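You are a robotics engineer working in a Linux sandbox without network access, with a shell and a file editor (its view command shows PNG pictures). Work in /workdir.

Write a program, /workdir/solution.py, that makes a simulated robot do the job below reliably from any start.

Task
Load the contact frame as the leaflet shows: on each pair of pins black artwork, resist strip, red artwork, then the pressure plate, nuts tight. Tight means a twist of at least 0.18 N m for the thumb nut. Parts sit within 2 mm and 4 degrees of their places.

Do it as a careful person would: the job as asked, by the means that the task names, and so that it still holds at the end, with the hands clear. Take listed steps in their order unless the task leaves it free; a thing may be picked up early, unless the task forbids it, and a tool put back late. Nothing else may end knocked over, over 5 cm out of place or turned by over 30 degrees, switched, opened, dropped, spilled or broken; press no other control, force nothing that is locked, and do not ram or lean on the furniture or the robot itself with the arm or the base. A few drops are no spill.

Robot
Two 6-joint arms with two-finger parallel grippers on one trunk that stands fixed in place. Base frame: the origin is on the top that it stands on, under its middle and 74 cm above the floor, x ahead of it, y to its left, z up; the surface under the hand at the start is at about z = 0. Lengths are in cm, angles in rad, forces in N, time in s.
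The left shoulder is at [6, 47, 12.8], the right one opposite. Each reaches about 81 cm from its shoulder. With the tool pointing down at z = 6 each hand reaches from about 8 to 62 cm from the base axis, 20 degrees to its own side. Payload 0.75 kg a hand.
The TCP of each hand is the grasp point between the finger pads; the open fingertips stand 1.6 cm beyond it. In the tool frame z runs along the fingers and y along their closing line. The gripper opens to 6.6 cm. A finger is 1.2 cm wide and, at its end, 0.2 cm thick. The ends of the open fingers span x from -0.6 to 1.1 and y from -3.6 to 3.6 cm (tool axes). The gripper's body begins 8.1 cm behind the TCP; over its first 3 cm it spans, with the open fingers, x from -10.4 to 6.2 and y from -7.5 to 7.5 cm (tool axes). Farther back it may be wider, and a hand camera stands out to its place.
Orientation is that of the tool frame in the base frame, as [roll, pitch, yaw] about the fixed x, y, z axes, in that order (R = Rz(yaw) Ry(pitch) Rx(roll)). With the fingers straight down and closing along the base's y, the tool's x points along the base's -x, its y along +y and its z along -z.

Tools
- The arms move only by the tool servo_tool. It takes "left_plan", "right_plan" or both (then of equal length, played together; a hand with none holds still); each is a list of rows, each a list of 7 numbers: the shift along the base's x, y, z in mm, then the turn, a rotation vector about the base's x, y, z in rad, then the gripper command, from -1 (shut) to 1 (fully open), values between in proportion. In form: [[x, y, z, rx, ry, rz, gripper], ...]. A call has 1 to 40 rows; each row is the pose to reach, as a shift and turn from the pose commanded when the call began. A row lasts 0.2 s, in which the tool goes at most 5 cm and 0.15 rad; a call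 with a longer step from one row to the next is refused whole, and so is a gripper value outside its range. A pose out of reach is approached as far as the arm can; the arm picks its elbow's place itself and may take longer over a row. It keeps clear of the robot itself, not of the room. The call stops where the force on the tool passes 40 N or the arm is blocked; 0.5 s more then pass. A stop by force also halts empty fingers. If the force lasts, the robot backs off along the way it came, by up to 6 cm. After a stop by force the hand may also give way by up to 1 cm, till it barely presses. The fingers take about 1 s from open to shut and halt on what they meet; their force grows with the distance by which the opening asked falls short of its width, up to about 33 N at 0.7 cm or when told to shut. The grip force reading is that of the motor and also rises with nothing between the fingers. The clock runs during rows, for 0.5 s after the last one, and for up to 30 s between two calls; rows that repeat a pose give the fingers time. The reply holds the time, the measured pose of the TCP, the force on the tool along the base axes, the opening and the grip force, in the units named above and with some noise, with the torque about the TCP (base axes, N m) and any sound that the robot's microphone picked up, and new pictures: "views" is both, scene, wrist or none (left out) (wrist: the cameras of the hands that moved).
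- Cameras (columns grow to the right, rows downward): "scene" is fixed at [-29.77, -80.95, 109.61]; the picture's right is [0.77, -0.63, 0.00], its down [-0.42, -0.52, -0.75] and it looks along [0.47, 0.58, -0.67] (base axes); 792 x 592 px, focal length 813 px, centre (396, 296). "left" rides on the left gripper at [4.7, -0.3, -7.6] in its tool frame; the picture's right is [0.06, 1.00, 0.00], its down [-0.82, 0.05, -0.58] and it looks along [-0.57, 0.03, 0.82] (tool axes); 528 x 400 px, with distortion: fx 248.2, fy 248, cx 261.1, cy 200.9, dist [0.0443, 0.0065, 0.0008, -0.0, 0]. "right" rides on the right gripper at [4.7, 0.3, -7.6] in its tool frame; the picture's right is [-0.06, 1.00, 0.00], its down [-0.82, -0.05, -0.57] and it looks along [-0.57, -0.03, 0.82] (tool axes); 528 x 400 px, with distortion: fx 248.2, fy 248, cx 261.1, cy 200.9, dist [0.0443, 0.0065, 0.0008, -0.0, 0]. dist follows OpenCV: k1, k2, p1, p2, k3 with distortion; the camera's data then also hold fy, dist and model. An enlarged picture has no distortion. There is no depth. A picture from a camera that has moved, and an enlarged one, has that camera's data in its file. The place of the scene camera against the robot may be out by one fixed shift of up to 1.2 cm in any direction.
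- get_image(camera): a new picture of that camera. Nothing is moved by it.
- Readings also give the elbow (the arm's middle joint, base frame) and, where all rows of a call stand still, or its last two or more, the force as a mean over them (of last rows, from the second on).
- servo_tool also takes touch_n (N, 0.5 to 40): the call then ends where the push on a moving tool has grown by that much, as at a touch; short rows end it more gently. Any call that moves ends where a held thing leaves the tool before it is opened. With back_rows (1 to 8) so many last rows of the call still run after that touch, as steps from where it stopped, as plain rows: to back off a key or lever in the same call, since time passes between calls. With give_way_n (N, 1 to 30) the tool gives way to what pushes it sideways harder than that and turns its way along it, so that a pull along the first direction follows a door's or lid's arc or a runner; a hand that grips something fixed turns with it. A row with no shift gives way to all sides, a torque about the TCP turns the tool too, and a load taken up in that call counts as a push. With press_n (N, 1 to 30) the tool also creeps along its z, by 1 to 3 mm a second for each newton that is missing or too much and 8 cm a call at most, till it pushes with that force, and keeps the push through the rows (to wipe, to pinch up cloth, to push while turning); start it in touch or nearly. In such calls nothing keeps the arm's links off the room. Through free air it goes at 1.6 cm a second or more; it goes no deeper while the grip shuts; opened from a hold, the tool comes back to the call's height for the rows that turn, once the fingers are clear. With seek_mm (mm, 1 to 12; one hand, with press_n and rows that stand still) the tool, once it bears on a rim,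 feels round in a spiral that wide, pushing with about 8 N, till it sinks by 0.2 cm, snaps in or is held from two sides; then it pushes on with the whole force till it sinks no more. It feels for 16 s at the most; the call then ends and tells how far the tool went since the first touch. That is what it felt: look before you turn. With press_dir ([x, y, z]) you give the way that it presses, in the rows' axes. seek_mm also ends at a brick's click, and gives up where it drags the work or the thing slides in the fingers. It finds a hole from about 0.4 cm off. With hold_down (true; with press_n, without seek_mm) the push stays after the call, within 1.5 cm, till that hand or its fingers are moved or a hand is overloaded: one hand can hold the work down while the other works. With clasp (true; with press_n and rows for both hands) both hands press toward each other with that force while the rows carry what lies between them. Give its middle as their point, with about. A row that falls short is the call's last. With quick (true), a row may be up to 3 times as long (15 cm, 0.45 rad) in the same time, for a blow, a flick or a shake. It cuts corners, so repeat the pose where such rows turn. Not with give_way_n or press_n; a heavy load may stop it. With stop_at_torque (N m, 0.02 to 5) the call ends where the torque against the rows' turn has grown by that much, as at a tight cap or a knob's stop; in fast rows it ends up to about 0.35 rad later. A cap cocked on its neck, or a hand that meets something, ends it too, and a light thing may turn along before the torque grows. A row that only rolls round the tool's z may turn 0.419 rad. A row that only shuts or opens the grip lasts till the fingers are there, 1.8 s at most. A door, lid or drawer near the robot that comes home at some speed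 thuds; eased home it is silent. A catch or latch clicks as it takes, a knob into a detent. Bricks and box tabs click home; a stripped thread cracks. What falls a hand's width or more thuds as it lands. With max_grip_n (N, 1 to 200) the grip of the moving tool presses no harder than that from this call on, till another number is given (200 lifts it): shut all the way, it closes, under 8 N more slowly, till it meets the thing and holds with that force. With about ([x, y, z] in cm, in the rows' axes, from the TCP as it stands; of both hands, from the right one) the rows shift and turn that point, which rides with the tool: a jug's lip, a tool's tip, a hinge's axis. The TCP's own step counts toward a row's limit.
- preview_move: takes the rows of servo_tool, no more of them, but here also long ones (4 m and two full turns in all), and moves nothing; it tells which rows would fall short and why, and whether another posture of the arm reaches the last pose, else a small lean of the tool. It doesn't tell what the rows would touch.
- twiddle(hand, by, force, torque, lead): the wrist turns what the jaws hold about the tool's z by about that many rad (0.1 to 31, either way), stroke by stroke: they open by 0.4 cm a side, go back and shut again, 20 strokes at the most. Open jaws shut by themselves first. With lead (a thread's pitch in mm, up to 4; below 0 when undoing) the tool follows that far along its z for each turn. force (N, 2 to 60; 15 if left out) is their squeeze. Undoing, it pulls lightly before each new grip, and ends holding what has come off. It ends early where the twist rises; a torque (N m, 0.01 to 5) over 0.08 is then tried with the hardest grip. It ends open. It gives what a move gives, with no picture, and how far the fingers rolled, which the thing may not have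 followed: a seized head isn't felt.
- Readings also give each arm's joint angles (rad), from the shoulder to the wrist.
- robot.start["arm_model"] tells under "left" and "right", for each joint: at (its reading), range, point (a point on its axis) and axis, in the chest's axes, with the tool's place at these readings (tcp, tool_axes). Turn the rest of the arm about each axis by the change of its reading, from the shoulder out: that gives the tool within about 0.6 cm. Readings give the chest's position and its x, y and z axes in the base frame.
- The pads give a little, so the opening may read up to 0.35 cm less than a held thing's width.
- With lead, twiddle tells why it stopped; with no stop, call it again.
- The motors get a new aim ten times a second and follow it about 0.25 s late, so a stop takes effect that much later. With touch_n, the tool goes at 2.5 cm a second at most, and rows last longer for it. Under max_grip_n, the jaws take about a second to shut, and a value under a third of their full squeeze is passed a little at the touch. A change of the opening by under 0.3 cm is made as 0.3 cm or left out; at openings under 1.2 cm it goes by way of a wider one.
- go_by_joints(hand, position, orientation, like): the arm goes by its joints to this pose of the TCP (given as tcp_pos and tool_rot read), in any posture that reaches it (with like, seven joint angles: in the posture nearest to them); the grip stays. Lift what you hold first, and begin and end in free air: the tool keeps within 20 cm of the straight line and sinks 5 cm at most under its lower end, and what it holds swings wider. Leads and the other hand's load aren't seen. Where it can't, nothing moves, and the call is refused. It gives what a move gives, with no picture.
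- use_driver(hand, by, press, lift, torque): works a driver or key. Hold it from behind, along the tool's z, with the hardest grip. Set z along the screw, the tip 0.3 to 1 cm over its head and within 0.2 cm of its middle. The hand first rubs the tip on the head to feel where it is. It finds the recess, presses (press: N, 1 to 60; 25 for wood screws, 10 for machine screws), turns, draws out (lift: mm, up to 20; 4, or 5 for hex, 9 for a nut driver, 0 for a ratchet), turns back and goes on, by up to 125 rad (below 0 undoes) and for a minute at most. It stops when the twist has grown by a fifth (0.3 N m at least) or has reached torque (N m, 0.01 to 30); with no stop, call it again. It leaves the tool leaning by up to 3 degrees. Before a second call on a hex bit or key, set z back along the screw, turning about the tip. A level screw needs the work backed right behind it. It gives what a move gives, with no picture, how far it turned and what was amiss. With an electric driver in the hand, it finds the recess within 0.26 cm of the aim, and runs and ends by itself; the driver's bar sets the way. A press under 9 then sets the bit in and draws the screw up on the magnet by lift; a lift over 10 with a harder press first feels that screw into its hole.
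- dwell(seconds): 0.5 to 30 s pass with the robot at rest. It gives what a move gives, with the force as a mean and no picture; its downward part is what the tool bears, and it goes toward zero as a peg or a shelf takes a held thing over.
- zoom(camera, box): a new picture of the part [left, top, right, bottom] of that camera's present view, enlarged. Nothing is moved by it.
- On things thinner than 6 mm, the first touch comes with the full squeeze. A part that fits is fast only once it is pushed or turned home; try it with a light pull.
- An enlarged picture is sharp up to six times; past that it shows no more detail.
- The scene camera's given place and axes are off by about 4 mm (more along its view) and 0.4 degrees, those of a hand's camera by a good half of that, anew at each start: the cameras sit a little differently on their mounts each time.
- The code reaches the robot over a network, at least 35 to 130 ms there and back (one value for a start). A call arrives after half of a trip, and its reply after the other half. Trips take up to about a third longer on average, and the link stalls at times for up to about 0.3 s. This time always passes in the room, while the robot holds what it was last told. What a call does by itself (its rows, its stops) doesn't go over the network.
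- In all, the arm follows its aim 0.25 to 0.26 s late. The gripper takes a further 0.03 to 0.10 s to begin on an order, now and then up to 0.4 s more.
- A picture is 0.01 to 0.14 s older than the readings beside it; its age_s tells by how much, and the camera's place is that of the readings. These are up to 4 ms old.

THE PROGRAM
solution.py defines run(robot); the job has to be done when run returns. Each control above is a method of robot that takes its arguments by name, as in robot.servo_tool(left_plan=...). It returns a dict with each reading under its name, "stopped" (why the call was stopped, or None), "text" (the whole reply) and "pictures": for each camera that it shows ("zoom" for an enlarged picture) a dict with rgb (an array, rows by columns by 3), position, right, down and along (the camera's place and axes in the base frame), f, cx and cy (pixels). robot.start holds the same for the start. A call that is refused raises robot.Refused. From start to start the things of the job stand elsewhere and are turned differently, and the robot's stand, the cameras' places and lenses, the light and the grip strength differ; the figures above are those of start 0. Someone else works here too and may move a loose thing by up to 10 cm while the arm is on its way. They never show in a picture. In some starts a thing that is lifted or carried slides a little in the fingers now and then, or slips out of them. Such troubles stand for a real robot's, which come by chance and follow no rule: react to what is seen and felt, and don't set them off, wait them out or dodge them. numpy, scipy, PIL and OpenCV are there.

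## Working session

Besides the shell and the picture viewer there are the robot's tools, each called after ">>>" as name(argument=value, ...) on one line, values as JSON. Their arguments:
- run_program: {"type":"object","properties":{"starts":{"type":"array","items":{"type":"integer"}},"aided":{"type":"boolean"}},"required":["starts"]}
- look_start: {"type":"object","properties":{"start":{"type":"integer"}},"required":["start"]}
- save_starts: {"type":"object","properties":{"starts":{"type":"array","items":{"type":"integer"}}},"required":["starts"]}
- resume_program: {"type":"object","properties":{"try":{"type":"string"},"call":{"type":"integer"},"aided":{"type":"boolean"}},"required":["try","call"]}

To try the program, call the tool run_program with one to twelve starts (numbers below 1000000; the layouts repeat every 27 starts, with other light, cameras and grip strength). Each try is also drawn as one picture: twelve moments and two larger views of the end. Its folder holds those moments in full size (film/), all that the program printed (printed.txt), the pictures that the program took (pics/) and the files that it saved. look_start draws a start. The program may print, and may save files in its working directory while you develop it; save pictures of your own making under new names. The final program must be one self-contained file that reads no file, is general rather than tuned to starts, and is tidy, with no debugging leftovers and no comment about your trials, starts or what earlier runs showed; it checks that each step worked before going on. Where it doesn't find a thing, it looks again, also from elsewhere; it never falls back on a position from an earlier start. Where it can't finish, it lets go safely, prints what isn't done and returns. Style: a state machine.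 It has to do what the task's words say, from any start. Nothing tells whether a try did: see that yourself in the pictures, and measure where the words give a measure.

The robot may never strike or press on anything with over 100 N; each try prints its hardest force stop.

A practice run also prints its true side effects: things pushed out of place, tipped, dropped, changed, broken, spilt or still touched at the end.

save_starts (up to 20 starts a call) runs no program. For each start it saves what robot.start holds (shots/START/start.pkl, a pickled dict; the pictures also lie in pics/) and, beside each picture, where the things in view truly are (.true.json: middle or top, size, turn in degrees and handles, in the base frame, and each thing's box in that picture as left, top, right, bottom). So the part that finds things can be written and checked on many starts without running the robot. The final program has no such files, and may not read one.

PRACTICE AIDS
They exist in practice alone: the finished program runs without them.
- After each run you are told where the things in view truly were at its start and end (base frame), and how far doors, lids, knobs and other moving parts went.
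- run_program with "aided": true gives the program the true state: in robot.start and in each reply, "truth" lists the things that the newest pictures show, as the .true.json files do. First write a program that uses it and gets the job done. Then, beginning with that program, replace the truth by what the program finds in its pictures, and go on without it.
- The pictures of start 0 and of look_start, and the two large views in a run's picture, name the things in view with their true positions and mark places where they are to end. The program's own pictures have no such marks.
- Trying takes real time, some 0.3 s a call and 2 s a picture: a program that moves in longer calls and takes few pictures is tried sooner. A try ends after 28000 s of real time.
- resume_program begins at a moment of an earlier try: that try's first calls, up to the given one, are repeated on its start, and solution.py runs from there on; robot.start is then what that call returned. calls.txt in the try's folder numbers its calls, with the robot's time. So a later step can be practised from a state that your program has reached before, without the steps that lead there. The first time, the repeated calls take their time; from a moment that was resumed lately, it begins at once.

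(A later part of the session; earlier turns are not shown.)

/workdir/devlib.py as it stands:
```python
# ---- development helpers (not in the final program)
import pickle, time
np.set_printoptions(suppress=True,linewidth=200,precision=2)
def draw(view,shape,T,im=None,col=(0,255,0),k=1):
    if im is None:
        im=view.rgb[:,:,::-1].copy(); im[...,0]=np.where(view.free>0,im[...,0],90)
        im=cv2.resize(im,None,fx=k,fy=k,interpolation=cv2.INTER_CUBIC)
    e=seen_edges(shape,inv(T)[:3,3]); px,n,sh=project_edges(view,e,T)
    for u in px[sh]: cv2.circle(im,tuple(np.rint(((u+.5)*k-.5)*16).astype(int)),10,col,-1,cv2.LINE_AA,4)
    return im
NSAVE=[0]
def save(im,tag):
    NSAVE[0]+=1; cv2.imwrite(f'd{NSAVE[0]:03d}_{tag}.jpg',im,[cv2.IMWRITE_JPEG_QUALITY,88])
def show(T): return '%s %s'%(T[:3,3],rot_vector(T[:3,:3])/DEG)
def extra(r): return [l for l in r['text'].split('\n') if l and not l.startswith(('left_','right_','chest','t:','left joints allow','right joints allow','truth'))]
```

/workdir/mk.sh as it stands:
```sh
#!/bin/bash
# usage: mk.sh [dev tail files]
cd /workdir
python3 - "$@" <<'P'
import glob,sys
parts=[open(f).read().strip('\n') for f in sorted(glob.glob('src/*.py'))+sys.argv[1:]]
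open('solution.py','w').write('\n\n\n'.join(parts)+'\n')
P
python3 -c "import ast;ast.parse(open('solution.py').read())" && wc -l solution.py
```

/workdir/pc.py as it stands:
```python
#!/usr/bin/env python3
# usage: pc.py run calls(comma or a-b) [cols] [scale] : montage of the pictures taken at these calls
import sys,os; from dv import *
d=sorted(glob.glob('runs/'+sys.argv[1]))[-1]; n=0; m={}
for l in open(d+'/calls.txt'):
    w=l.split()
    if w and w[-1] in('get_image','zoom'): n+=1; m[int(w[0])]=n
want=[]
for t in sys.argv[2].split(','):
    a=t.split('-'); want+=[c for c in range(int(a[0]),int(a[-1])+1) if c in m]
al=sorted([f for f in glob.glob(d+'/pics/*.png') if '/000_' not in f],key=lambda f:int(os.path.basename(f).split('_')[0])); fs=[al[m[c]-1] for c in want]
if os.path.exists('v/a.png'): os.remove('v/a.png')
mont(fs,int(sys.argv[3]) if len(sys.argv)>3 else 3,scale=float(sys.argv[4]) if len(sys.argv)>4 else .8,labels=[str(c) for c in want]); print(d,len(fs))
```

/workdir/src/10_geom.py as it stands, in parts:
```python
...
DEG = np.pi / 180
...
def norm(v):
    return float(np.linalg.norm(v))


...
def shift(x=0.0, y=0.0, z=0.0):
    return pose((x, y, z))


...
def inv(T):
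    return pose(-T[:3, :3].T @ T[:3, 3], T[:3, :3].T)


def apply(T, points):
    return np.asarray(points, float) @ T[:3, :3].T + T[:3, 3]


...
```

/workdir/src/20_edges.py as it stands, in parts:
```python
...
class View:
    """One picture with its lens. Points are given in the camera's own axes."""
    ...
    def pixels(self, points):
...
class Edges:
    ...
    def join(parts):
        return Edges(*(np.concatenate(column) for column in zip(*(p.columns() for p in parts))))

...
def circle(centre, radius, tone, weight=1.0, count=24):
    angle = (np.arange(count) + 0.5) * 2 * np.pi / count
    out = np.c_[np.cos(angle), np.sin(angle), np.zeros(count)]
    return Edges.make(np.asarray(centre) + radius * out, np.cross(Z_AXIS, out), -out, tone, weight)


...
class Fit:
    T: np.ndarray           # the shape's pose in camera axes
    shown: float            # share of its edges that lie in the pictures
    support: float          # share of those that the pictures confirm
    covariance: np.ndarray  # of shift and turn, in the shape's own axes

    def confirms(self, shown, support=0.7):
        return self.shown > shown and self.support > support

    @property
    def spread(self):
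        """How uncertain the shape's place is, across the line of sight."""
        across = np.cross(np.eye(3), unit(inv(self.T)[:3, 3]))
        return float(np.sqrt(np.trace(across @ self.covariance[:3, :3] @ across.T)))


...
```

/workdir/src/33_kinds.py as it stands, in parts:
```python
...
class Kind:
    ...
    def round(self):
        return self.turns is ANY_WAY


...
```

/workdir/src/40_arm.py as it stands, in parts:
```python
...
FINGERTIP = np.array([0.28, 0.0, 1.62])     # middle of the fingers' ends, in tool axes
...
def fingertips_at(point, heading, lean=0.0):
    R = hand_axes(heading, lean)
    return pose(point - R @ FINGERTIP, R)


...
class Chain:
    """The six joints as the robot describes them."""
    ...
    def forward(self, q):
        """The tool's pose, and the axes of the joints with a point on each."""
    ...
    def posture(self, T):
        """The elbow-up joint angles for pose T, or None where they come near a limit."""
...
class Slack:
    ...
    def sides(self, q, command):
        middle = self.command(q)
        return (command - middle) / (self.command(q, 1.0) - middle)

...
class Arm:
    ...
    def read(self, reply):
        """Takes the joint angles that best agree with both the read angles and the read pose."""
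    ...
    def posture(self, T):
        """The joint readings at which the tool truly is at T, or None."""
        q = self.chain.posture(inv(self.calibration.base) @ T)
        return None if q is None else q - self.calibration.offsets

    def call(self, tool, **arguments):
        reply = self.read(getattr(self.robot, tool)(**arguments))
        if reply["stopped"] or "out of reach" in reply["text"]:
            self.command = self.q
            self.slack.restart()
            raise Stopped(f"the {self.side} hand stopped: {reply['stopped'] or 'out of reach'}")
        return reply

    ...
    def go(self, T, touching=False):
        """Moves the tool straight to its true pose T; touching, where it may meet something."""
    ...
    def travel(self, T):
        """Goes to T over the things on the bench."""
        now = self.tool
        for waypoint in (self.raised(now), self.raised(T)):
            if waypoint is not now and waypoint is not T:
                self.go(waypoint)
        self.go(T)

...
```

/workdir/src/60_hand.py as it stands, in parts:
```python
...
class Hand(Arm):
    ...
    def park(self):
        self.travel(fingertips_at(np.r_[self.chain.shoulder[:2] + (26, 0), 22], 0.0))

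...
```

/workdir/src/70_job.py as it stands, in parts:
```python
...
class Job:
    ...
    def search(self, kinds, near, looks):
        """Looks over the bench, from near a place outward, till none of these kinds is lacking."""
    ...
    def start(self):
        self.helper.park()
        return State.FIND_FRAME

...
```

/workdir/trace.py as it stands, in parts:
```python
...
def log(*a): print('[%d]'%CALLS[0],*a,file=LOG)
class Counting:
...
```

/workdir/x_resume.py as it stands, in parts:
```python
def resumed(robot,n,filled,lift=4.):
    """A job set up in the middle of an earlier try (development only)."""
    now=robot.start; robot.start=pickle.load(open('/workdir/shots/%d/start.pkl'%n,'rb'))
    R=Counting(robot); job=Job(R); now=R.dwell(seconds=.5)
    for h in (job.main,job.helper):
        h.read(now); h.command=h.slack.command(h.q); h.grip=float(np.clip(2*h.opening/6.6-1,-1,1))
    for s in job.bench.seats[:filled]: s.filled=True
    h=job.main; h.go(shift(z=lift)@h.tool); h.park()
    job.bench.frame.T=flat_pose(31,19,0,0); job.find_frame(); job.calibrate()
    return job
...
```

```bash
cd /workdir && cat > k1.py <<'E'
import pickle,re,numpy as np,glob
exec('\n'.join(open(f).read() for f in sorted(glob.glob('src/*.py'))))
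np.set_printoptions(precision=1,suppress=True,linewidth=200)
S=pickle.load(open('shots/8/start.pkl','rb')); ch=Chain(S,'left')
D=pickle.load(open('runs/046_start8/keep.pkl','rb')); B=[]; FREE=[]
for c,b,dh,ln,z,k0,k1,rows,t in D:
    m=re.search(r'\(row (\d+): ([^;]*);',t)
    if not m:
        FREE.append((c,rows[-1])); continue
    k=int(m.group(1))-1
    if 'body' in m.group(2) and k>=7: B.append((c,b,dh,ln,z,(rows[k]+rows[k-1])/2))
    elif 'body' not in m.group(2) and k>=7: print('other',c,b,dh,ln,z,k,m.group(2),rows[k])
print(len(B),len(FREE))
pickle.dump((B,FREE),open('keep2.pkl','wb'))
for c,b,dh,ln,z,q in B:
    if z==.4 and b in (70,30,-10,-50,-15):
        T,ax,p=ch.forward(q); tip=apply(T,FINGERTIP)
        print(c,b,dh,ln,'r tip %.1f'%norm(tip[:2]-c),'body %.1f'%norm(apply(T,(0,0,-8.1))[:2]-c),'wrist %.1f z%.0f'%(norm(p[4][:2]-c),p[4][2]),'tail %.1f cam %.1f'%(norm(apply(T,(-10.4,0,-8.1))[:2]-c),norm(apply(T,(6.2,0,-8.1))[:2]-c)))
E
python3 k1.py | cut -c1-150 | head -90
```

```text
217 42
(0, 0) 70 0 -35 r tip 17.9 body 23.2 wrist 30.0 z18 tail 14.7 cam 28.3
(0, 0) 70 90 20 r tip 18.6 body 19.0 wrist 20.1 z21 tail 22.9 cam 18.8
(0, 0) 70 90 35 r tip 11.1 body 12.5 wrist 16.8 z18 tail 18.1 cam 11.1
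(0, 0) 30 0 -35 r tip 5.1 body 10.5 wrist 17.3 z18 tail 2.0 cam 15.6
(0, 0) 30 0 0 r tip 17.1 body 16.8 wrist 16.8 z22 tail 6.4 cam 23.0
(0, 0) 30 0 20 r tip 24.6 body 21.0 wrist 17.0 z21 tail 11.3 cam 26.9
(0, 0) 30 90 -35 r tip 20.9 body 21.5 wrist 24.2 z18 tail 21.1 cam 23.3
(0, 0) 30 90 0 r tip 17.1 body 17.1 wrist 17.1 z22 tail 20.2 cam 18.1
(0, 0) 30 90 20 r tip 14.9 body 15.3 wrist 16.7 z21 tail 20.0 cam 15.0
(0, 0) 30 90 35 r tip 13.4 body 14.6 wrist 18.4 z18 tail 19.6 cam 13.4
(0, 0) 30 180 0 r tip 17.1 body 17.4 wrist 17.4 z22 tail 27.8 cam 11.2
(0, 0) 30 180 20 r tip 9.6 body 13.2 wrist 17.3 z21 tail 23.0 cam 7.4
(0, 0) 30 180 35 r tip 4.4 body 10.2 wrist 17.0 z18 tail 18.7 cam 5.1
(0, 0) -10 90 -35 r tip 12.6 body 13.7 wrist 17.5 z18 tail 13.0 cam 16.4
(0, 0) -10 90 0 r tip 17.9 body 17.9 wrist 17.9 z22 tail 20.8 cam 18.8
(0, 0) -10 -90 0 r tip 17.9 body 17.9 wrist 17.9 z22 tail 20.8 cam 18.8
(0, 0) -10 -90 20 r tip 14.9 body 15.3 wrist 16.7 z21 tail 20.0 cam 15.0
(0, 0) -10 -90 35 r tip 12.6 body 13.9 wrist 17.8 z18 tail 19.1 cam 12.6
(0, 0) -10 180 0 r tip 17.9 body 18.2 wrist 18.2 z22 tail 28.6 cam 12.0
(0, 0) -10 180 20 r tip 10.4 body 14.0 wrist 18.0 z21 tail 23.7 cam 8.1
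(0, 0) -10 180 35 r tip 5.1 body 10.9 wrist 17.7 z18 tail 19.4 cam 5.9
(6, 47) -50 90 -35 r tip 17.1 body 17.9 wrist 21.0 z18 tail 17.4 cam 20.0
(6, 47) -50 90 0 r tip 17.1 body 17.1 wrist 17.1 z22 tail 20.2 cam 18.1
(6, 47) -50 90 20 r tip 17.1 body 17.5 wrist 18.8 z21 tail 21.7 cam 17.3
(6, 47) -50 90 35 r tip 24.6 body 25.3 wrist 27.7 z18 tail 28.5 cam 24.6
(6, 47) -50 -90 -35 r tip 23.9 body 24.5 wrist 26.8 z18 tail 24.1 cam 26.1
(6, 47) -50 -90 0 r tip 17.1 body 17.1 wrist 17.1 z22 tail 20.2 cam 18.1
(6, 47) -50 -90 20 r tip 17.1 body 17.5 wrist 18.8 z21 tail 21.7 cam 17.3
(6, 47) -50 -90 35 r tip 17.1 body 18.1 wrist 21.3 z18 tail 22.3 cam 17.1
(6, 47) -50 180 0 r tip 13.4 body 13.7 wrist 13.7 z22 tail 24.1 cam 7.5
(6, 47) -50 180 20 r tip 11.1 body 14.7 wrist 18.8 z21 tail 24.5 cam 8.9
(6, 47) -50 180 35 r tip 10.4 body 16.2 wrist 23.0 z18 tail 24.7 cam 11.1
(6, 47) -15 90 -35 r tip 17.1 body 17.9 wrist 21.0 z18 tail 17.4 cam 20.0
(6, 47) -15 90 0 r tip 17.1 body 17.1 wrist 17.1 z22 tail 20.2 cam 18.1
(6, 47) -15 90 20 r tip 17.1 body 17.5 wrist 18.8 z21 tail 21.7 cam 17.3
(6, 47) -15 90 35 r tip 17.1 body 18.1 wrist 21.3 z18 tail 22.3 cam 17.1
(6, 47) -15 -90 -35 r tip 17.1 body 17.9 wrist 21.0 z18 tail 17.4 cam 20.0
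(6, 47) -15 -90 0 r tip 17.1 body 17.1 wrist 17.1 z22 tail 20.2 cam 18.1
(6, 47) -15 -90 20 r tip 17.1 body 17.5 wrist 18.8 z21 tail 21.7 cam 17.3
(6, 47) -15 -90 35 r tip 17.1 body 18.1 wrist 21.3 z18 tail 22.3 cam 17.1
(6, 47) -15 180 0 r tip 13.4 body 13.7 wrist 13.7 z22 tail 24.1 cam 7.5
(6, 47) -15 180 20 r tip 11.1 body 14.7 wrist 18.8 z21 tail 24.5 cam 8.9
(6, 47) -15 180 35 r tip 10.4 body 16.2 wrist 23.0 z18 tail 24.7 cam 11.1
```

```bash
cd /workdir && cat > k2.py <<'E'
import pickle,re,numpy as np,glob
exec('\n'.join(open(f).read() for f in sorted(glob.glob('src/*.py'))))
np.set_printoptions(precision=1,suppress=True,linewidth=200)
ims=[]
for n in (8,14,20,2):
    S=pickle.load(open('shots/%d/start.pkl'%n,'rb')); v=View(S['pictures']['scene']); im=v.rgb[:,:,::-1].copy()
    print(n,v.read_pose[:3,3])
    for x in range(-10,31,10):
        for y in range(-20,31,10):
            p=v.pixels(apply(inv(v.read_pose),np.array([x,y,0.]))); cv2.circle(im,tuple(p.astype(int)),2,(0,255,0),-1); cv2.putText(im,'%d,%d'%(x,y),tuple(p.astype(int)+3),0,.35,(255,255,0),1)
    ims.append(im)
cv2.imwrite('v/a.png',np.vstack([np.hstack(ims[:2]),np.hstack(ims[2:])]))
E
python3 k2.py
```

```text
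8 [ -0.  -34.5  91.2]
14 [ 1.  86.9 65.7]
20 [ -2.2 -56.4  91.1]
2 [-13.  -77.2 119.2]
```

View /workdir/v/a.png

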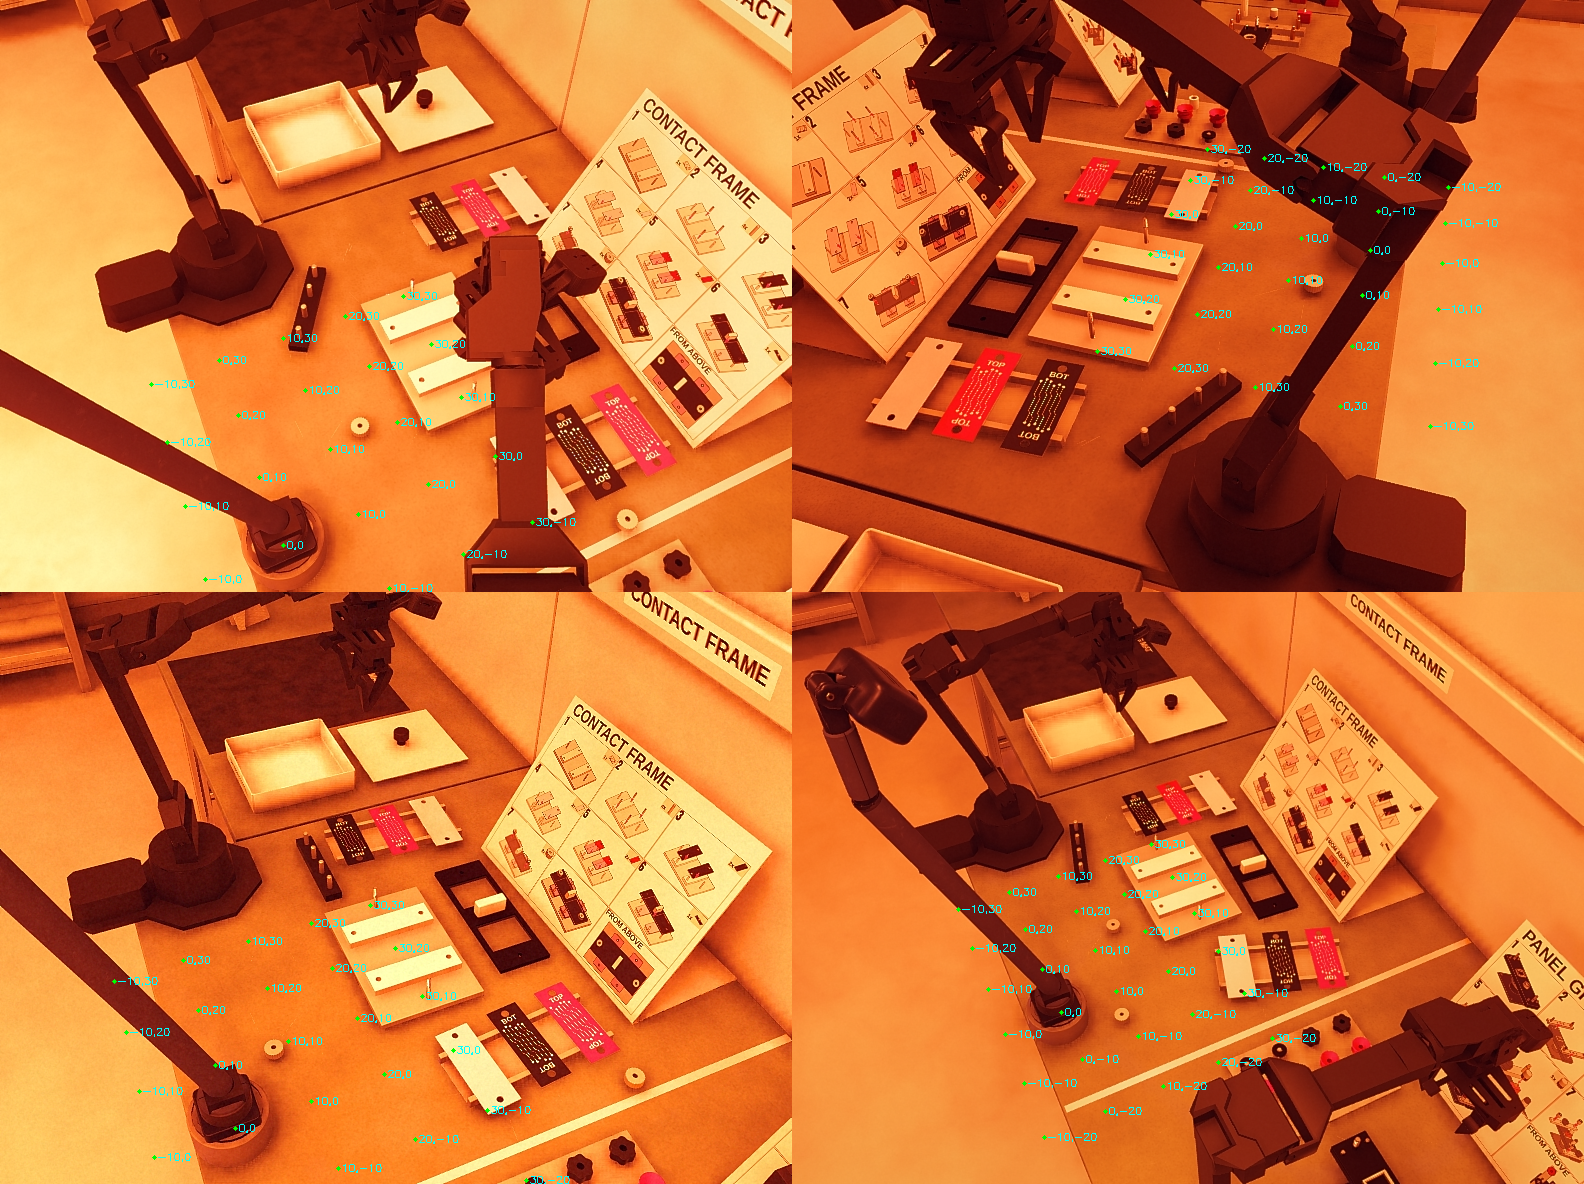

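```bash
cd /workdir && grep -n -B12 -A22 "held off" runs/043_start5/log.txt | sed -n 1,48p | cut -c1-150; sed -n 204,232p runs/043_start8/log.txt | cut -c1-150; python3 pc.py 043_start8 410-426
```

```text
154-[301]    settle miss 0.04 0.02
155-[302]    dip 0.73 mark[[5.53, -4.94, 4.01], [-5.67, -5.01, 4.14]]
156-[304]    fit d050 Strip s0.86 v0.87 d10 [-0.02 -0.01 -0.  ] [ 1.13  0.17 -0.01]
157-[307]    set_fingers (6.2,) -> 6.22 tips[27.84 13.43  2.67]
158-[308] CHECK t=302 left ('black artwork', (0, -5.0, 2.4)) 
159-[310]    fit d051 Strip s0.91 v1.00 d14 [-0.08 -0.02 -0.17] [-0.1  -0.81 -0.02]
160-[310] FIND_PART t=304 left ('black artwork', (0, 5.0, 2.4)) 
161-[310] PICK t=304 left ('black artwork', (0, 5.0, 2.4)) black artwork(34.4,-4.7,1.40|77)
162-[311]    first_allowed left n5 k0 cost1.0 tips[34.  -6.6  1.1] head77 lean20
163-[315]    fit d052 Strip s0.89 v1.00 d18 [-0.    0.04 -0.2 ] [ 0.44 -1.31  0.28]
164-[318]    fit d053 Strip s0.90 v1.00 d11 [ 0.04 -0.02 -0.11] [-0.25 -1.02 -0.05]
165-[318]    settle miss 0.09 0.26
166:[324]    settle RAISED the left hand is held off [34.1 -5.8  2.5]
167-[324] RECOVER t=317 left ('black artwork', (0, 5.0, 2.4)) black artwork(34.4,-4.7,1.40|77)
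168:[324] TROUBLE the left hand is held off [34.1 -5.8  2.5]
169-[326] FIND_PART t=320 left ('black artwork', (0, 5.0, 2.4)) 
170-[327]    first_allowed left n5 k0 cost2.7 tips[26.7  7.7 18.1] head-60 lean-25
171-[331]    things black artwork(34.4,-4.6,1.40|77)
172-[331] PICK t=327 left ('black artwork', (0, 5.0, 2.4)) black artwork(34.4,-4.6,1.40|77)
173-[332]    first_allowed left n5 k0 cost1.0 tips[33.9 -6.6  1.1] head77 lean20
174-[335]    fit d054 Strip s0.86 v1.00 d17 [-0.06 -0.01 -0.18] [-0.09 -1.19  0.57]
175-[338]    fit d055 Strip s0.91 v1.00 d11 [ 0.06  0.   -0.11] [-0.21 -0.99 -0.05]
176-[340]    settle miss 0.04 0.09
177-[341]    settle miss 0.06 0.10
178-[342]    set_fingers (0, 15.0) -> 4.92 tips[34.02 -6.65  0.66]
179-[347]    fit d056 Strip s0.89 v0.79 d10 [0.05 0.   0.26] [-0.34 -0.93 -0.07]
180-[347] PLACE t=344 left ('black artwork', (0, 5.0, 2.4)) 
181-[348]    first_allowed left n2 k0 cost1.1 tips[28.  23.5  2.5] head0 lean21
182-[352]    fit d057 Frame s0.83 v0.17 d21 [ 0.01 -0.04 -0.  ] [ 0.01 -0.01  0.  ]
183-[355]    fit d058 Strip s0.89 v0.79 d10 [0.02 0.01 0.01] [-0.76  0.36 -0.04]
184-[355]    fit d059 Frame s0.91 v0.05 d16 [-0.01 -0.01  0.04] [ 0.06  0.16 -0.05]
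185-[356]    settle miss 0.04 0.05
186-[357]    dip 0.71 mark[[-5.65, 5.04, 4.2], [5.54, 5.03, 4.05]]
187-[359]    fit d060 Strip s0.86 v0.79 d10 [ 0.   -0.01 -0.01] [ 1.16  0.12 -0.01]
188-[362]    set_fingers (6.2,) -> 6.24 tips[27.97 23.36  2.45]
189-[363] CHECK t=361 left ('black artwork', (0, 5.0, 2.4)) 
190-[365]    fit d061 Strip s0.91 v1.00 d13 [-0.05 -0.   -0.21] [-0.2  -0.75  0.03]
[416]    fit d059 Strip s0.96 v1.00 d11 [ 0.07  0.02 -0.13] [-0.47 -1.03  0.03]
[416]    settle miss 0.05 0.21
[422]    settle RAISED the left hand is held off [40.6 -5.9  2.5]
[422] RECOVER t=413 left ('black artwork', (0, 5.0, 2.4)) black artwork(40.6,-4.8,1.40|91)
[422] TROUBLE the left hand is held off [40.6 -5.9  2.5]
[424] FIND_PART t=415 left ('black artwork', (0, 5.0, 2.4)) 
[425]    first_allowed left n4 k0 cost2.7 tips[33.4  7.4 18.2] head-60 lean-25
[429]    things black artwork(40.6,-4.6,1.40|90)
[429] PICK t=423 left ('black artwork', (0, 5.0, 2.4)) black artwork(40.6,-4.6,1.40|90)
[430]    first_allowed left n5 k0 cost1.5 tips[40.6 -6.6  1.1] head90 lean20
[433]    fit d060 Strip s0.92 v1.00 d18 [-0.09 -0.01 -0.2 ] [-0.93 -1.2   0.34]
[436]    fit d061 Strip s0.94 v1.00 d12 [ 0.05  0.01 -0.13] [-0.19 -0.8   0.07]
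[437]    settle miss 0.08 0.15
[439]    settle miss 0.09 0.02
[440]    set_fingers (0, 15.0) -> 4.93 tips[40.6  -6.96  1.5 ]
[445]    fit d062 Strip s0.94 v0.92 d10 [ 0.12  0.01 -0.46] [-1.04 -0.87  0.29]
[445] PLACE t=441 left ('black artwork', (0, 5.0, 2.4)) 
[446]    first_allowed left n2 k0 cost0.8 tips[28.6 23.7  3.3] head1 lean21
[450]    fit d063 Frame s0.86 v0.19 d22 [ 0.01 -0.02 -0.  ] [ 0.24 -0.07  0.03]
[453]    fit d064 Strip s0.89 v0.92 d11 [ 0.03  0.   -0.02] [ 0.93 -0.08 -0.07]
[453]    fit d065 Frame s0.89 v0.12 d16 [-0.07  0.04 -0.03] [-0.01 -0.03 -0.15]
[458]    settle miss 0.04 0.01
[459]    dip 0.75 mark[[-5.64, 5.04, 4.32], [5.56, 5.05, 4.18]]
[460]    dip 0.45 mark[[-5.68, 5.12, 3.87], [5.52, 5.14, 3.66]]
[462]    fit d066 Strip s0.92 v0.92 d11 [ 0.   -0.    0.02] [-0.17  0.22 -0.  ]
[465]    set_fingers (6.2,) -> 6.23 tips[28.42 23.62  3.27]
[466] CHECK t=462 left ('black artwork', (0, 5.0, 2.4)) 
[468]    fit d067 Strip s0.93 v1.00 d14 [-0.07  0.03 -0.17] [-0.99 -0.74 -0.49]
[468] FIND_PART t=463 left ('resist strip', (0, -5.0, 2.6999999999999997)) 
runs/043_start8 2
```

View /workdir/v/a.png

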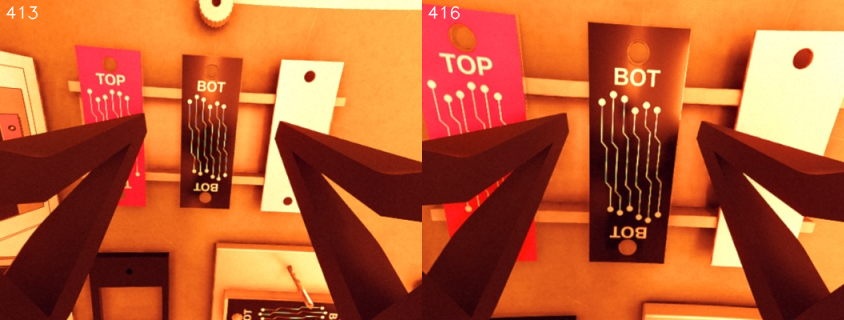

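```bash
cd /workdir && cat > x_t5.py <<'E'
def run(robot):
    R=Counting(robot); job=Job(R); h=job.main; job.helper.park(); h.park(); np.set_printoptions(precision=2)
    for p,hd,ln,dw in (((40.6,-6.6,4),90,20,3),((40.6,-6.6,4),90,20,0),((33,-4,4),-60,0,3)):
        T=fingertips_at(np.array(p),hd*DEG,ln*DEG); h.travel(shift(z=5)@T); h.go(shift(z=1.4)@T); log('POSE',p,h.posture(T))
        for k,z in enumerate((1,1,0,0,0,0,.3,.3,0,0)):
            G=shift(z=z)@T; h.go(G); goal=h.posture(G); o=['z%.1f'%z,'cmd',(1e3*(h.command-goal)).round(0),'sides',h.slack.sides(h.q,h.command).round(1),'q',(1e3*(h.q-goal)).round(0),(apply(h.tool,FINGERTIP)-apply(G,FINGERTIP)).round(2)]
            for _ in range(dw): h.call('dwell',seconds=.5); o.append((apply(h.tool,FINGERTIP)-apply(G,FINGERTIP))[2].round(2))
            log(*o)
        log('values',(1e3*h.slack.values[:18]).round(1))
        h.park()
E
./mk.sh devlib.py trace.py x_t5.py
```

```text
1833 solution.py
```

>>> run_program(starts=[8], aided=true)

```text
start 8: the program crashed; ended at 77 s after 60 calls; force stops 0; side effects: none; picture: runs/047_start8/film.png
truly, at the start (base frame, cm): register pin middle [18.6, 39.1, 2.1], turned 58.0 degrees; register pin middle [16.5, 35.7, 2.1], turned 58.0 degrees; register pin middle [14.4, 32.3, 2.1], turned 58.0 degrees; register pin middle [12.3, 28.9, 2.1], turned 58.0 degrees; bottom artwork middle [41.8, 41.5, 1.6], turned -1.0 degrees; resist strip middle [57.8, 41.3, 1.5], turned -1.0 degrees; top artwork middle [49.8, 41.4, 1.6], turned -1.0 degrees; bottom artwork middle [40.5, -4.5, 1.6], turned 0.0 degrees; resist strip middle [32.5, -4.5, 1.5], turned 0.0 degrees; top artwork middle [48.5, -4.5, 1.6], turned 0.0 degrees; pressure plate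 middle [48.1, 20.4, 1.7], turned -89.0 degrees; thumb nut middle [14.7, 11.4, 0.8], turned -53.0 degrees; thumb nut middle [40.5, -14.8, 0.8], turned -136.0 degrees; artwork rest middle [40.5, -4.5, 0.7], turned -90.0 degrees; contact frame base middle [31.0, 19.0, 2.7], turned -90.0 degrees; thick washer middle [30.5, -22.0, 1.8], turned 90.0 degrees
truly, at the end (base frame, cm): register pin middle [18.6, 39.1, 2.1], turned 58.0 degrees; register pin middle [16.5, 35.7, 2.1], turned 58.0 degrees; register pin middle [14.4, 32.3, 2.1], turned 58.0 degrees; register pin middle [12.3, 28.9, 2.1], turned 58.0 degrees; bottom artwork middle [41.8, 41.5, 1.6], turned -1.0 degrees; resist strip middle [57.8, 41.3, 1.5], turned -1.0 degrees; top artwork middle [49.8, 41.4, 1.6], turned -1.0 degrees; bottom artwork middle [40.5, -4.5, 1.6], turned 0.0 degrees; resist strip middle [32.5, -4.5, 1.5], turned 0.0 degrees; top artwork middle [48.5, -4.5, 1.6], turned 0.0 degrees; pressure plate middle [48.1, 20.4, 1.7], turned -89.0 degrees; thumb nut middle [14.7, 11.4, 0.8], turned -53.0 degrees; thumb nut middle [40.5, -14.8, 0.8], turned -136.0 degrees; spacer sleeve middle [30.5, -33.0, 1.6], turned 90.0 degrees; spacer sleeve middle [36.5, -33.0, 1.6], turned 90.0 degrees; spacer sleeve middle [24.5, -33.0, 1.6], turned 90.0 degrees
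Traceback (most recent call last):
  File "solution.py", line 1827, in run
    T=fingertips_at(np.array(p),hd*DEG,ln*DEG); h.travel(shift(z=5)@T); h.go(shift(z=1.4)@T); log('POSE',p,h.posture(T))
                                                ~~~~~~~~^^^^^^^^^^^^^^
  File "solution.py", line 1025, in travel
    self.go(T)
    ~~~~~~~^^^
  File "solution.py", line 999, in go
    raise Trouble(f"the {self.side} hand cannot reach {T[:3, 3].round(1)}")
<run_path>.Trouble: the left hand cannot reach [33.1 -4.2 10.6]
```

```bash
cd /workdir && cat runs/047_start8/log.txt | cut -c1-220
```

```text
[4] POSE (40.6, -6.6, 4) [0.93 0.93 0.71 0.22 1.23 2.45]
[8] z1.0 cmd [  2. -60.  31.   7. -34. -10.] sides [ 0.2 -1.   1.   1.1 -1.3 -1.4] q [ 1. -1. -1. -2.  4.  3.] [-0.04  0.03  0.1 ] 0.11 0.14 0.19
[12] z1.0 cmd [ -3. -15.  18.   9. -36. -11.] sides [-1.1  1.  -0.4  1.2 -0.6 -1.2] q [ 1.  1. -4. -1. -4.  1.] [ 0.07 -0.14  0.12] 0.07 0.08 0.08
[16] z0.0 cmd [ -2. -25.  29.   9. -32. -12.] sides [-0.6  0.4  1.4  1.3 -1.4 -1.4] q [ 0.  3. -7. -2.  4.  2.] [ 0.02 -0.03  0.02] -0.21 -0.24 -0.26
[20] z0.0 cmd [ -3. -58.  28.  10. -34. -13.] sides [-1.  -1.  -1.   0.7 -0.5 -0.6] q [ 0.  0. 12.  2. -5. -3.] [-0.13  0.1  -0.41] -0.28 -0.22 -0.16
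[24] z0.0 cmd [  2. -14.  18.   4. -24.  -6.] sides [ 1.1  1.  -1.2 -1.2  1.1  1.6] q [-1. -1.  4.  3. -2. -6.] [-0.01  0.04 -0.06] -0.08 -0.08 -0.07
[28] z0.0 cmd [  3. -58.  20.   2. -25.  -2.] sides [ 1.1 -1.   1.1 -0.5 -1.3 -0. ] q [ -1.   0. -14.  -4.  11.   8.] [ 0.13 -0.01  0.41] 0.49 0.52 0.56
[32] z0.3 cmd [  2. -47.  33.  10. -34. -13.] sides [ 0.5 -0.5  1.1  0.9 -0.9 -1.1] q [ 0.  1. -1.  1. -1.  0.] [ 0.02 -0.05  0.02] 0.01 0.04 0.04
[36] z0.3 cmd [ -3. -14.  18.   8. -24. -12.] sides [-1.   0.5  1.4  0.3 -0.7 -0.2] q [ -0.  11. -25.   1.  16.  -1.] [ 0.04 -0.12  0.12] 0.06 0.06 0.04
[40] z0.0 cmd [ -1. -58.  37.   8. -40. -13.] sides [-0.4 -1.2  2.3  0.4 -2.4 -0.9] q [ -0.  15. -19.  -0.   9.  -1.] [ 0.06 -0.07 -0.32] -0.25 -0.22 -0.2
[44] z0.0 cmd [ -1. -67.  45.   4. -44.  -5.] sides [-0.1 -1.   1.2 -0.7 -0.9  0.4] q [-1.  1. -3. -3. -1.  5.] [ 0.13 -0.01  0.02] 0.04 0.07 0.12
[44] values [ 0.5 -6.1 10.8  1.8 -6.4 -2.5  3.1 16.2  8.2  2.8  3.4  2.8  0.  20.1 10.2 62.1 35.   0. ]
[48] POSE (40.6, -6.6, 4) [0.93 0.93 0.71 0.22 1.23 2.45]
[49] z1.0 cmd [  4. -10.  -7.   1. -16.   2.] sides [ 1.   1.1 -1.5 -1.   1.4  1.3] q [ 0. -4. 13.  0. -5. -2.] [-0.09  0.11 -0.2 ]
[50] z1.0 cmd [  2.  -8. -15.   2. -13.   3.] sides [ 0.6  1.1 -0.9 -0.7  1.3  1.2] q [-0. -5. -5.  0. -1. -1.] [ 0.1  -0.14  0.52]
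[51] z0.0 cmd [  2.  -4.   3.   6. -19.  -2.] sides [ 0.5  1.1  0.9  0.6 -0.7 -1.1] q [ 0. -1. -3.  3.  0.  2.] [-0.02 -0.09  0.17]
[52] z0.0 cmd [  2.  -4.   6.  -1. -18.  -4.] sides [ 0.4  0.8  1.  -1.  -0.4 -1.4] q [ 0.  5. -0.  0.  0.  3.] [-0.04  0.03 -0.32]
[53] z0.0 cmd [  2. -50.   3.   1. -19.  -5.] sides [ 0.4 -1.1  1.6  1.2 -1.7 -1.1] q [  0.   6. -21.  -5.  13.   1.] [ 0.13 -0.07  0.25]
[54] z0.0 cmd [  1. -54.  17.   5. -28.  -6.] sides [ 0.4 -1.1  1.7  1.1 -1.4 -1. ] q [  0.   6. -12.  -0.   4.   0.] [ 0.07 -0.1  -0.01]
[55] z0.3 cmd [  1. -57.  23.   4. -22.  -0.] sides [ 0.2 -0.9  0.7 -0.4  1.5  1.2] q [ 1. -4.  6.  2. -5. -2.] [-0.05 -0.05  0.09]
[56] z0.3 cmd [  1.  -9.   3.   1. -20.   1.] sides [ 0.1  1.1 -1.3 -0.8  1.6 -0.2] q [ 0. -4.  6. -1. -5.  7.] [0.01 0.01 0.06]
[57] z0.0 cmd [  0.  -7.  18.   7. -26.  -9.] sides [ 0.   1.   1.1  1.  -1.  -0.8] q [ 0.  2. -2.  0.  0. -1.] [-0.01 -0.03 -0.08]
[58] z0.0 cmd [  0. -55.  19.   5. -24.  -3.] sides [-0.  -1.   0.4  0.5 -0.   1.2] q [ 0. -2. 11.  0. -2. -1.] [-0.12  0.14 -0.25]
[58] values [  0.7   4.9 -14.1  -0.8   6.5   1.1   3.1  16.6   9.1   2.5   4.5   3.    0.   18.1  16.7  62.7  28.3   0. ]
```

```bash
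cd /workdir && cat >> k1.py <<'E'
print('----')
def seg(a,b,c):
    a,b=a[:2]-c,b[:2]-c; t=np.clip(-a@(b-a)/((b-a)@(b-a)+1e-9),0,1); return norm(a+t*(b-a))
rows=[]
for c,b,dh,ln,z,q in B:
    T,ax,p=ch.forward(q)
    rows.append((c[1],b,dh,ln,z,norm(p[4][:2]),seg(p[2],p[4],np.zeros(2)),p[4][2],norm(p[4][:2]-(6,47)),*q[1:]))
R=np.array(rows); A=R[R[:,0]==0]
print(np.histogram(A[:,5],np.arange(14,32))[0]); print(np.histogram(A[:,6],np.arange(14,32))[0])
np.set_printoptions(precision=2)
print(A[A[:,5]>18.3]); 
F=np.array([norm(ch.forward(q)[2][4][:2]) for c,q in FREE]); print(np.sort(F)[:10])
E
python3 k1.py | sed -n '/----/,$p' | cut -c1-150
```

```text
----
[ 0  0 48 30 10  5 20  2  0  5  4  0  0  0  0  0  7]
[ 0  0 71 18  0  5 20  1  0  5  4  0  0  0  0  0  7]
[[  0.    90.    90.    35.     0.4   23.12  23.12  17.93  28.41   0.14   2.34   0.74   0.97   0.8 ]
 [  0.    90.    90.    35.     9.    23.12  23.12  26.53  28.41  -0.08   2.24   0.64   1.22   1.04]
 [  0.    90.    90.    35.    22.    23.12  23.12  39.53  28.41  -0.24   1.94   0.59   1.6    1.3 ]
 [  0.    90.   -90.   -35.     0.4   24.15  24.15  18.26  26.85   0.09   2.4    0.75   0.96  -2.34]
 [  0.    90.   -90.   -35.     9.    23.5   23.5   26.86  27.59  -0.11   2.27   0.64   1.22  -2.09]
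 [  0.    90.   -90.   -35.    22.    23.5   23.5   39.86  27.58  -0.27   1.95   0.59   1.6   -1.82]
 [  0.    70.     0.   -35.     0.4   30.03  30.03  18.26  19.27  -0.11   2.66   1.41   0.32  -1.89]
 [  0.    70.     0.   -35.     9.    30.03  30.03  26.86  19.27  -0.4    2.53   0.61   0.57  -1.02]
 [  0.    70.     0.   -35.    22.    30.03  30.03  39.86  19.27  -0.55   2.18   0.37   1.02  -0.69]
 [  0.    70.    90.    20.     0.4   20.14  20.14  20.6   33.     0.18   2.15   0.34   1.04   0.78]
 [  0.    70.    90.    20.     9.    20.14  20.14  29.2   33.     0.01   2.03   0.3    1.31   0.88]
 [  0.    70.    90.    20.    22.    20.14  20.14  42.2   33.    -0.1    1.7    0.29   1.73   1.01]
 [  0.    70.   180.    20.     9.    30.02  30.02  29.21  19.27  -0.45   2.48   0.25   0.83   2.42]
 [  0.    70.   180.    20.    22.    30.02  30.02  42.21  19.27  -0.55   2.1    0.19   1.3    2.54]
 [  0.    70.   180.    35.     9.    30.49  30.49  26.54  18.87  -0.41   2.55   0.63   0.57   2.09]
 [  0.    70.   180.    35.    22.    30.49  30.49  39.54  18.87  -0.57   2.2    0.38   1.02   2.43]
 [  0.    50.     0.   -35.     0.4   20.28  20.28  18.26  32.25   0.22   2.2    1.02   0.56  -1.76]
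 [  0.    50.     0.   -35.     9.    20.28  20.28  26.86  32.25   0.03   2.1    0.72   0.76  -1.39]
 [  0.    50.     0.   -35.    22.    21.03  21.03  39.86  31.8   -0.13   1.82   0.54   1.12  -1.09]
 [  0.    50.     0.     0.     0.4   20.59  20.59  22.    32.07   0.12   2.17  -0.     0.85  -0.93]
 [  0.    50.     0.     0.     9.    20.59  20.59  30.6   32.07  -0.04   2.04  -0.     1.14  -0.93]
 [  0.    50.     0.     0.    22.    20.59  20.59  43.6   32.07  -0.13   1.69  -0.     1.58  -0.93]
 [  0.    50.     0.    20.     0.4   19.97  19.97  20.6   32.44   0.17   2.17  -0.32   1.05  -0.72]
 [  0.    50.     0.    20.     9.    19.97  19.97  29.2   32.44  -0.01   2.05  -0.28   1.33  -0.81]
 [  0.    50.     0.    20.    22.    19.97  19.97  42.2   32.44  -0.12   1.72  -0.28   1.75  -0.93]
 [  0.    50.    90.     0.     0.4   20.88  20.88  22.    32.12   0.12   2.17   0.     0.85   0.63]
 [  0.    50.    90.     0.     9.    20.13  20.13  30.6   32.57  -0.02   2.02   0.     1.15   0.65]
 [  0.    50.    90.     0.    22.    20.13  20.13  43.6   32.57  -0.11   1.67   0.     1.58   0.65]
 [  0.    50.   180.     0.     0.4   20.4   20.4   22.    32.17   0.12   2.17   0.     0.85   2.22]
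 [  0.    50.   180.     0.     9.    20.4   20.4   30.6   32.17  -0.04   2.03   0.     1.14   2.22]
 [  0.    50.   180.     0.    22.    20.4   20.4   43.6   32.17  -0.13   1.69   0.     1.58   2.22]
 [  0.    50.   180.    20.     0.4   20.28  20.28  20.6   32.25   0.16   2.18   0.47   0.64   1.86]
 [  0.    50.   180.    20.     9.    20.27  20.27  29.2   32.25  -0.01   2.06   0.35   0.91   2.03]
 [  0.    50.   180.    20.    22.    20.27  20.27  42.2   32.25  -0.12   1.73   0.28   1.33   2.18]
 [  0.    50.   180.    35.     0.4   20.75  20.75  17.93  31.96   0.22   2.21   1.04   0.56   1.35]
 [  0.    50.   180.    35.     9.    20.74  20.74  26.53  31.96   0.02   2.11   0.74   0.75   1.72]
 [  0.    50.   180.    35.    22.    20.74  20.74  39.54  31.96  -0.12   1.82   0.54   1.11   2.05]
 [  0.    30.    90.   -35.     0.4   24.16  24.16  18.26  26.72   0.09   2.4   -1.23   0.18   1.47]
 [  0.    30.    90.   -35.     9.    24.15  24.15  26.86  26.72  -0.14   2.29  -0.41   0.43   0.62]
 [  0.    30.    90.   -35.    22.    24.16  24.16  39.86  26.72  -0.3    1.98  -0.22   0.88   0.39]
 [  0.    30.    90.    35.     0.4   18.4   16.48  17.93  52.61   0.77   1.22   0.17   1.74   0.27]
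 [  0.    30.    90.    35.     9.    18.4   16.48  26.53  52.61   0.67   1.11   0.18   1.95   0.31]
 [  0.    10.    90.   -35.     9.    19.8   19.8   26.86  33.13   0.05   2.07   0.07   0.42  -0.1 ]
 [  0.    10.    90.   -35.    22.    19.8   19.8   39.86  33.13  -0.09   1.77   0.04   0.85  -0.06]
 [  0.    10.    90.    20.     0.4   18.76  16.66  20.6   52.99   0.75   1.17  -0.02   1.57  -0.06]
 [  0.    10.    90.    20.     9.    18.76  16.66  29.2   52.99   0.66   1.02  -0.02   1.8   -0.06]
 [  0.    10.    90.    35.     0.4   21.28  16.44  17.93  57.95   1.01   0.76  -0.03   1.98  -0.06]]
[16.62 16.62 16.62 19.09 19.74 19.74 19.74 19.78 19.78 20.37]
```

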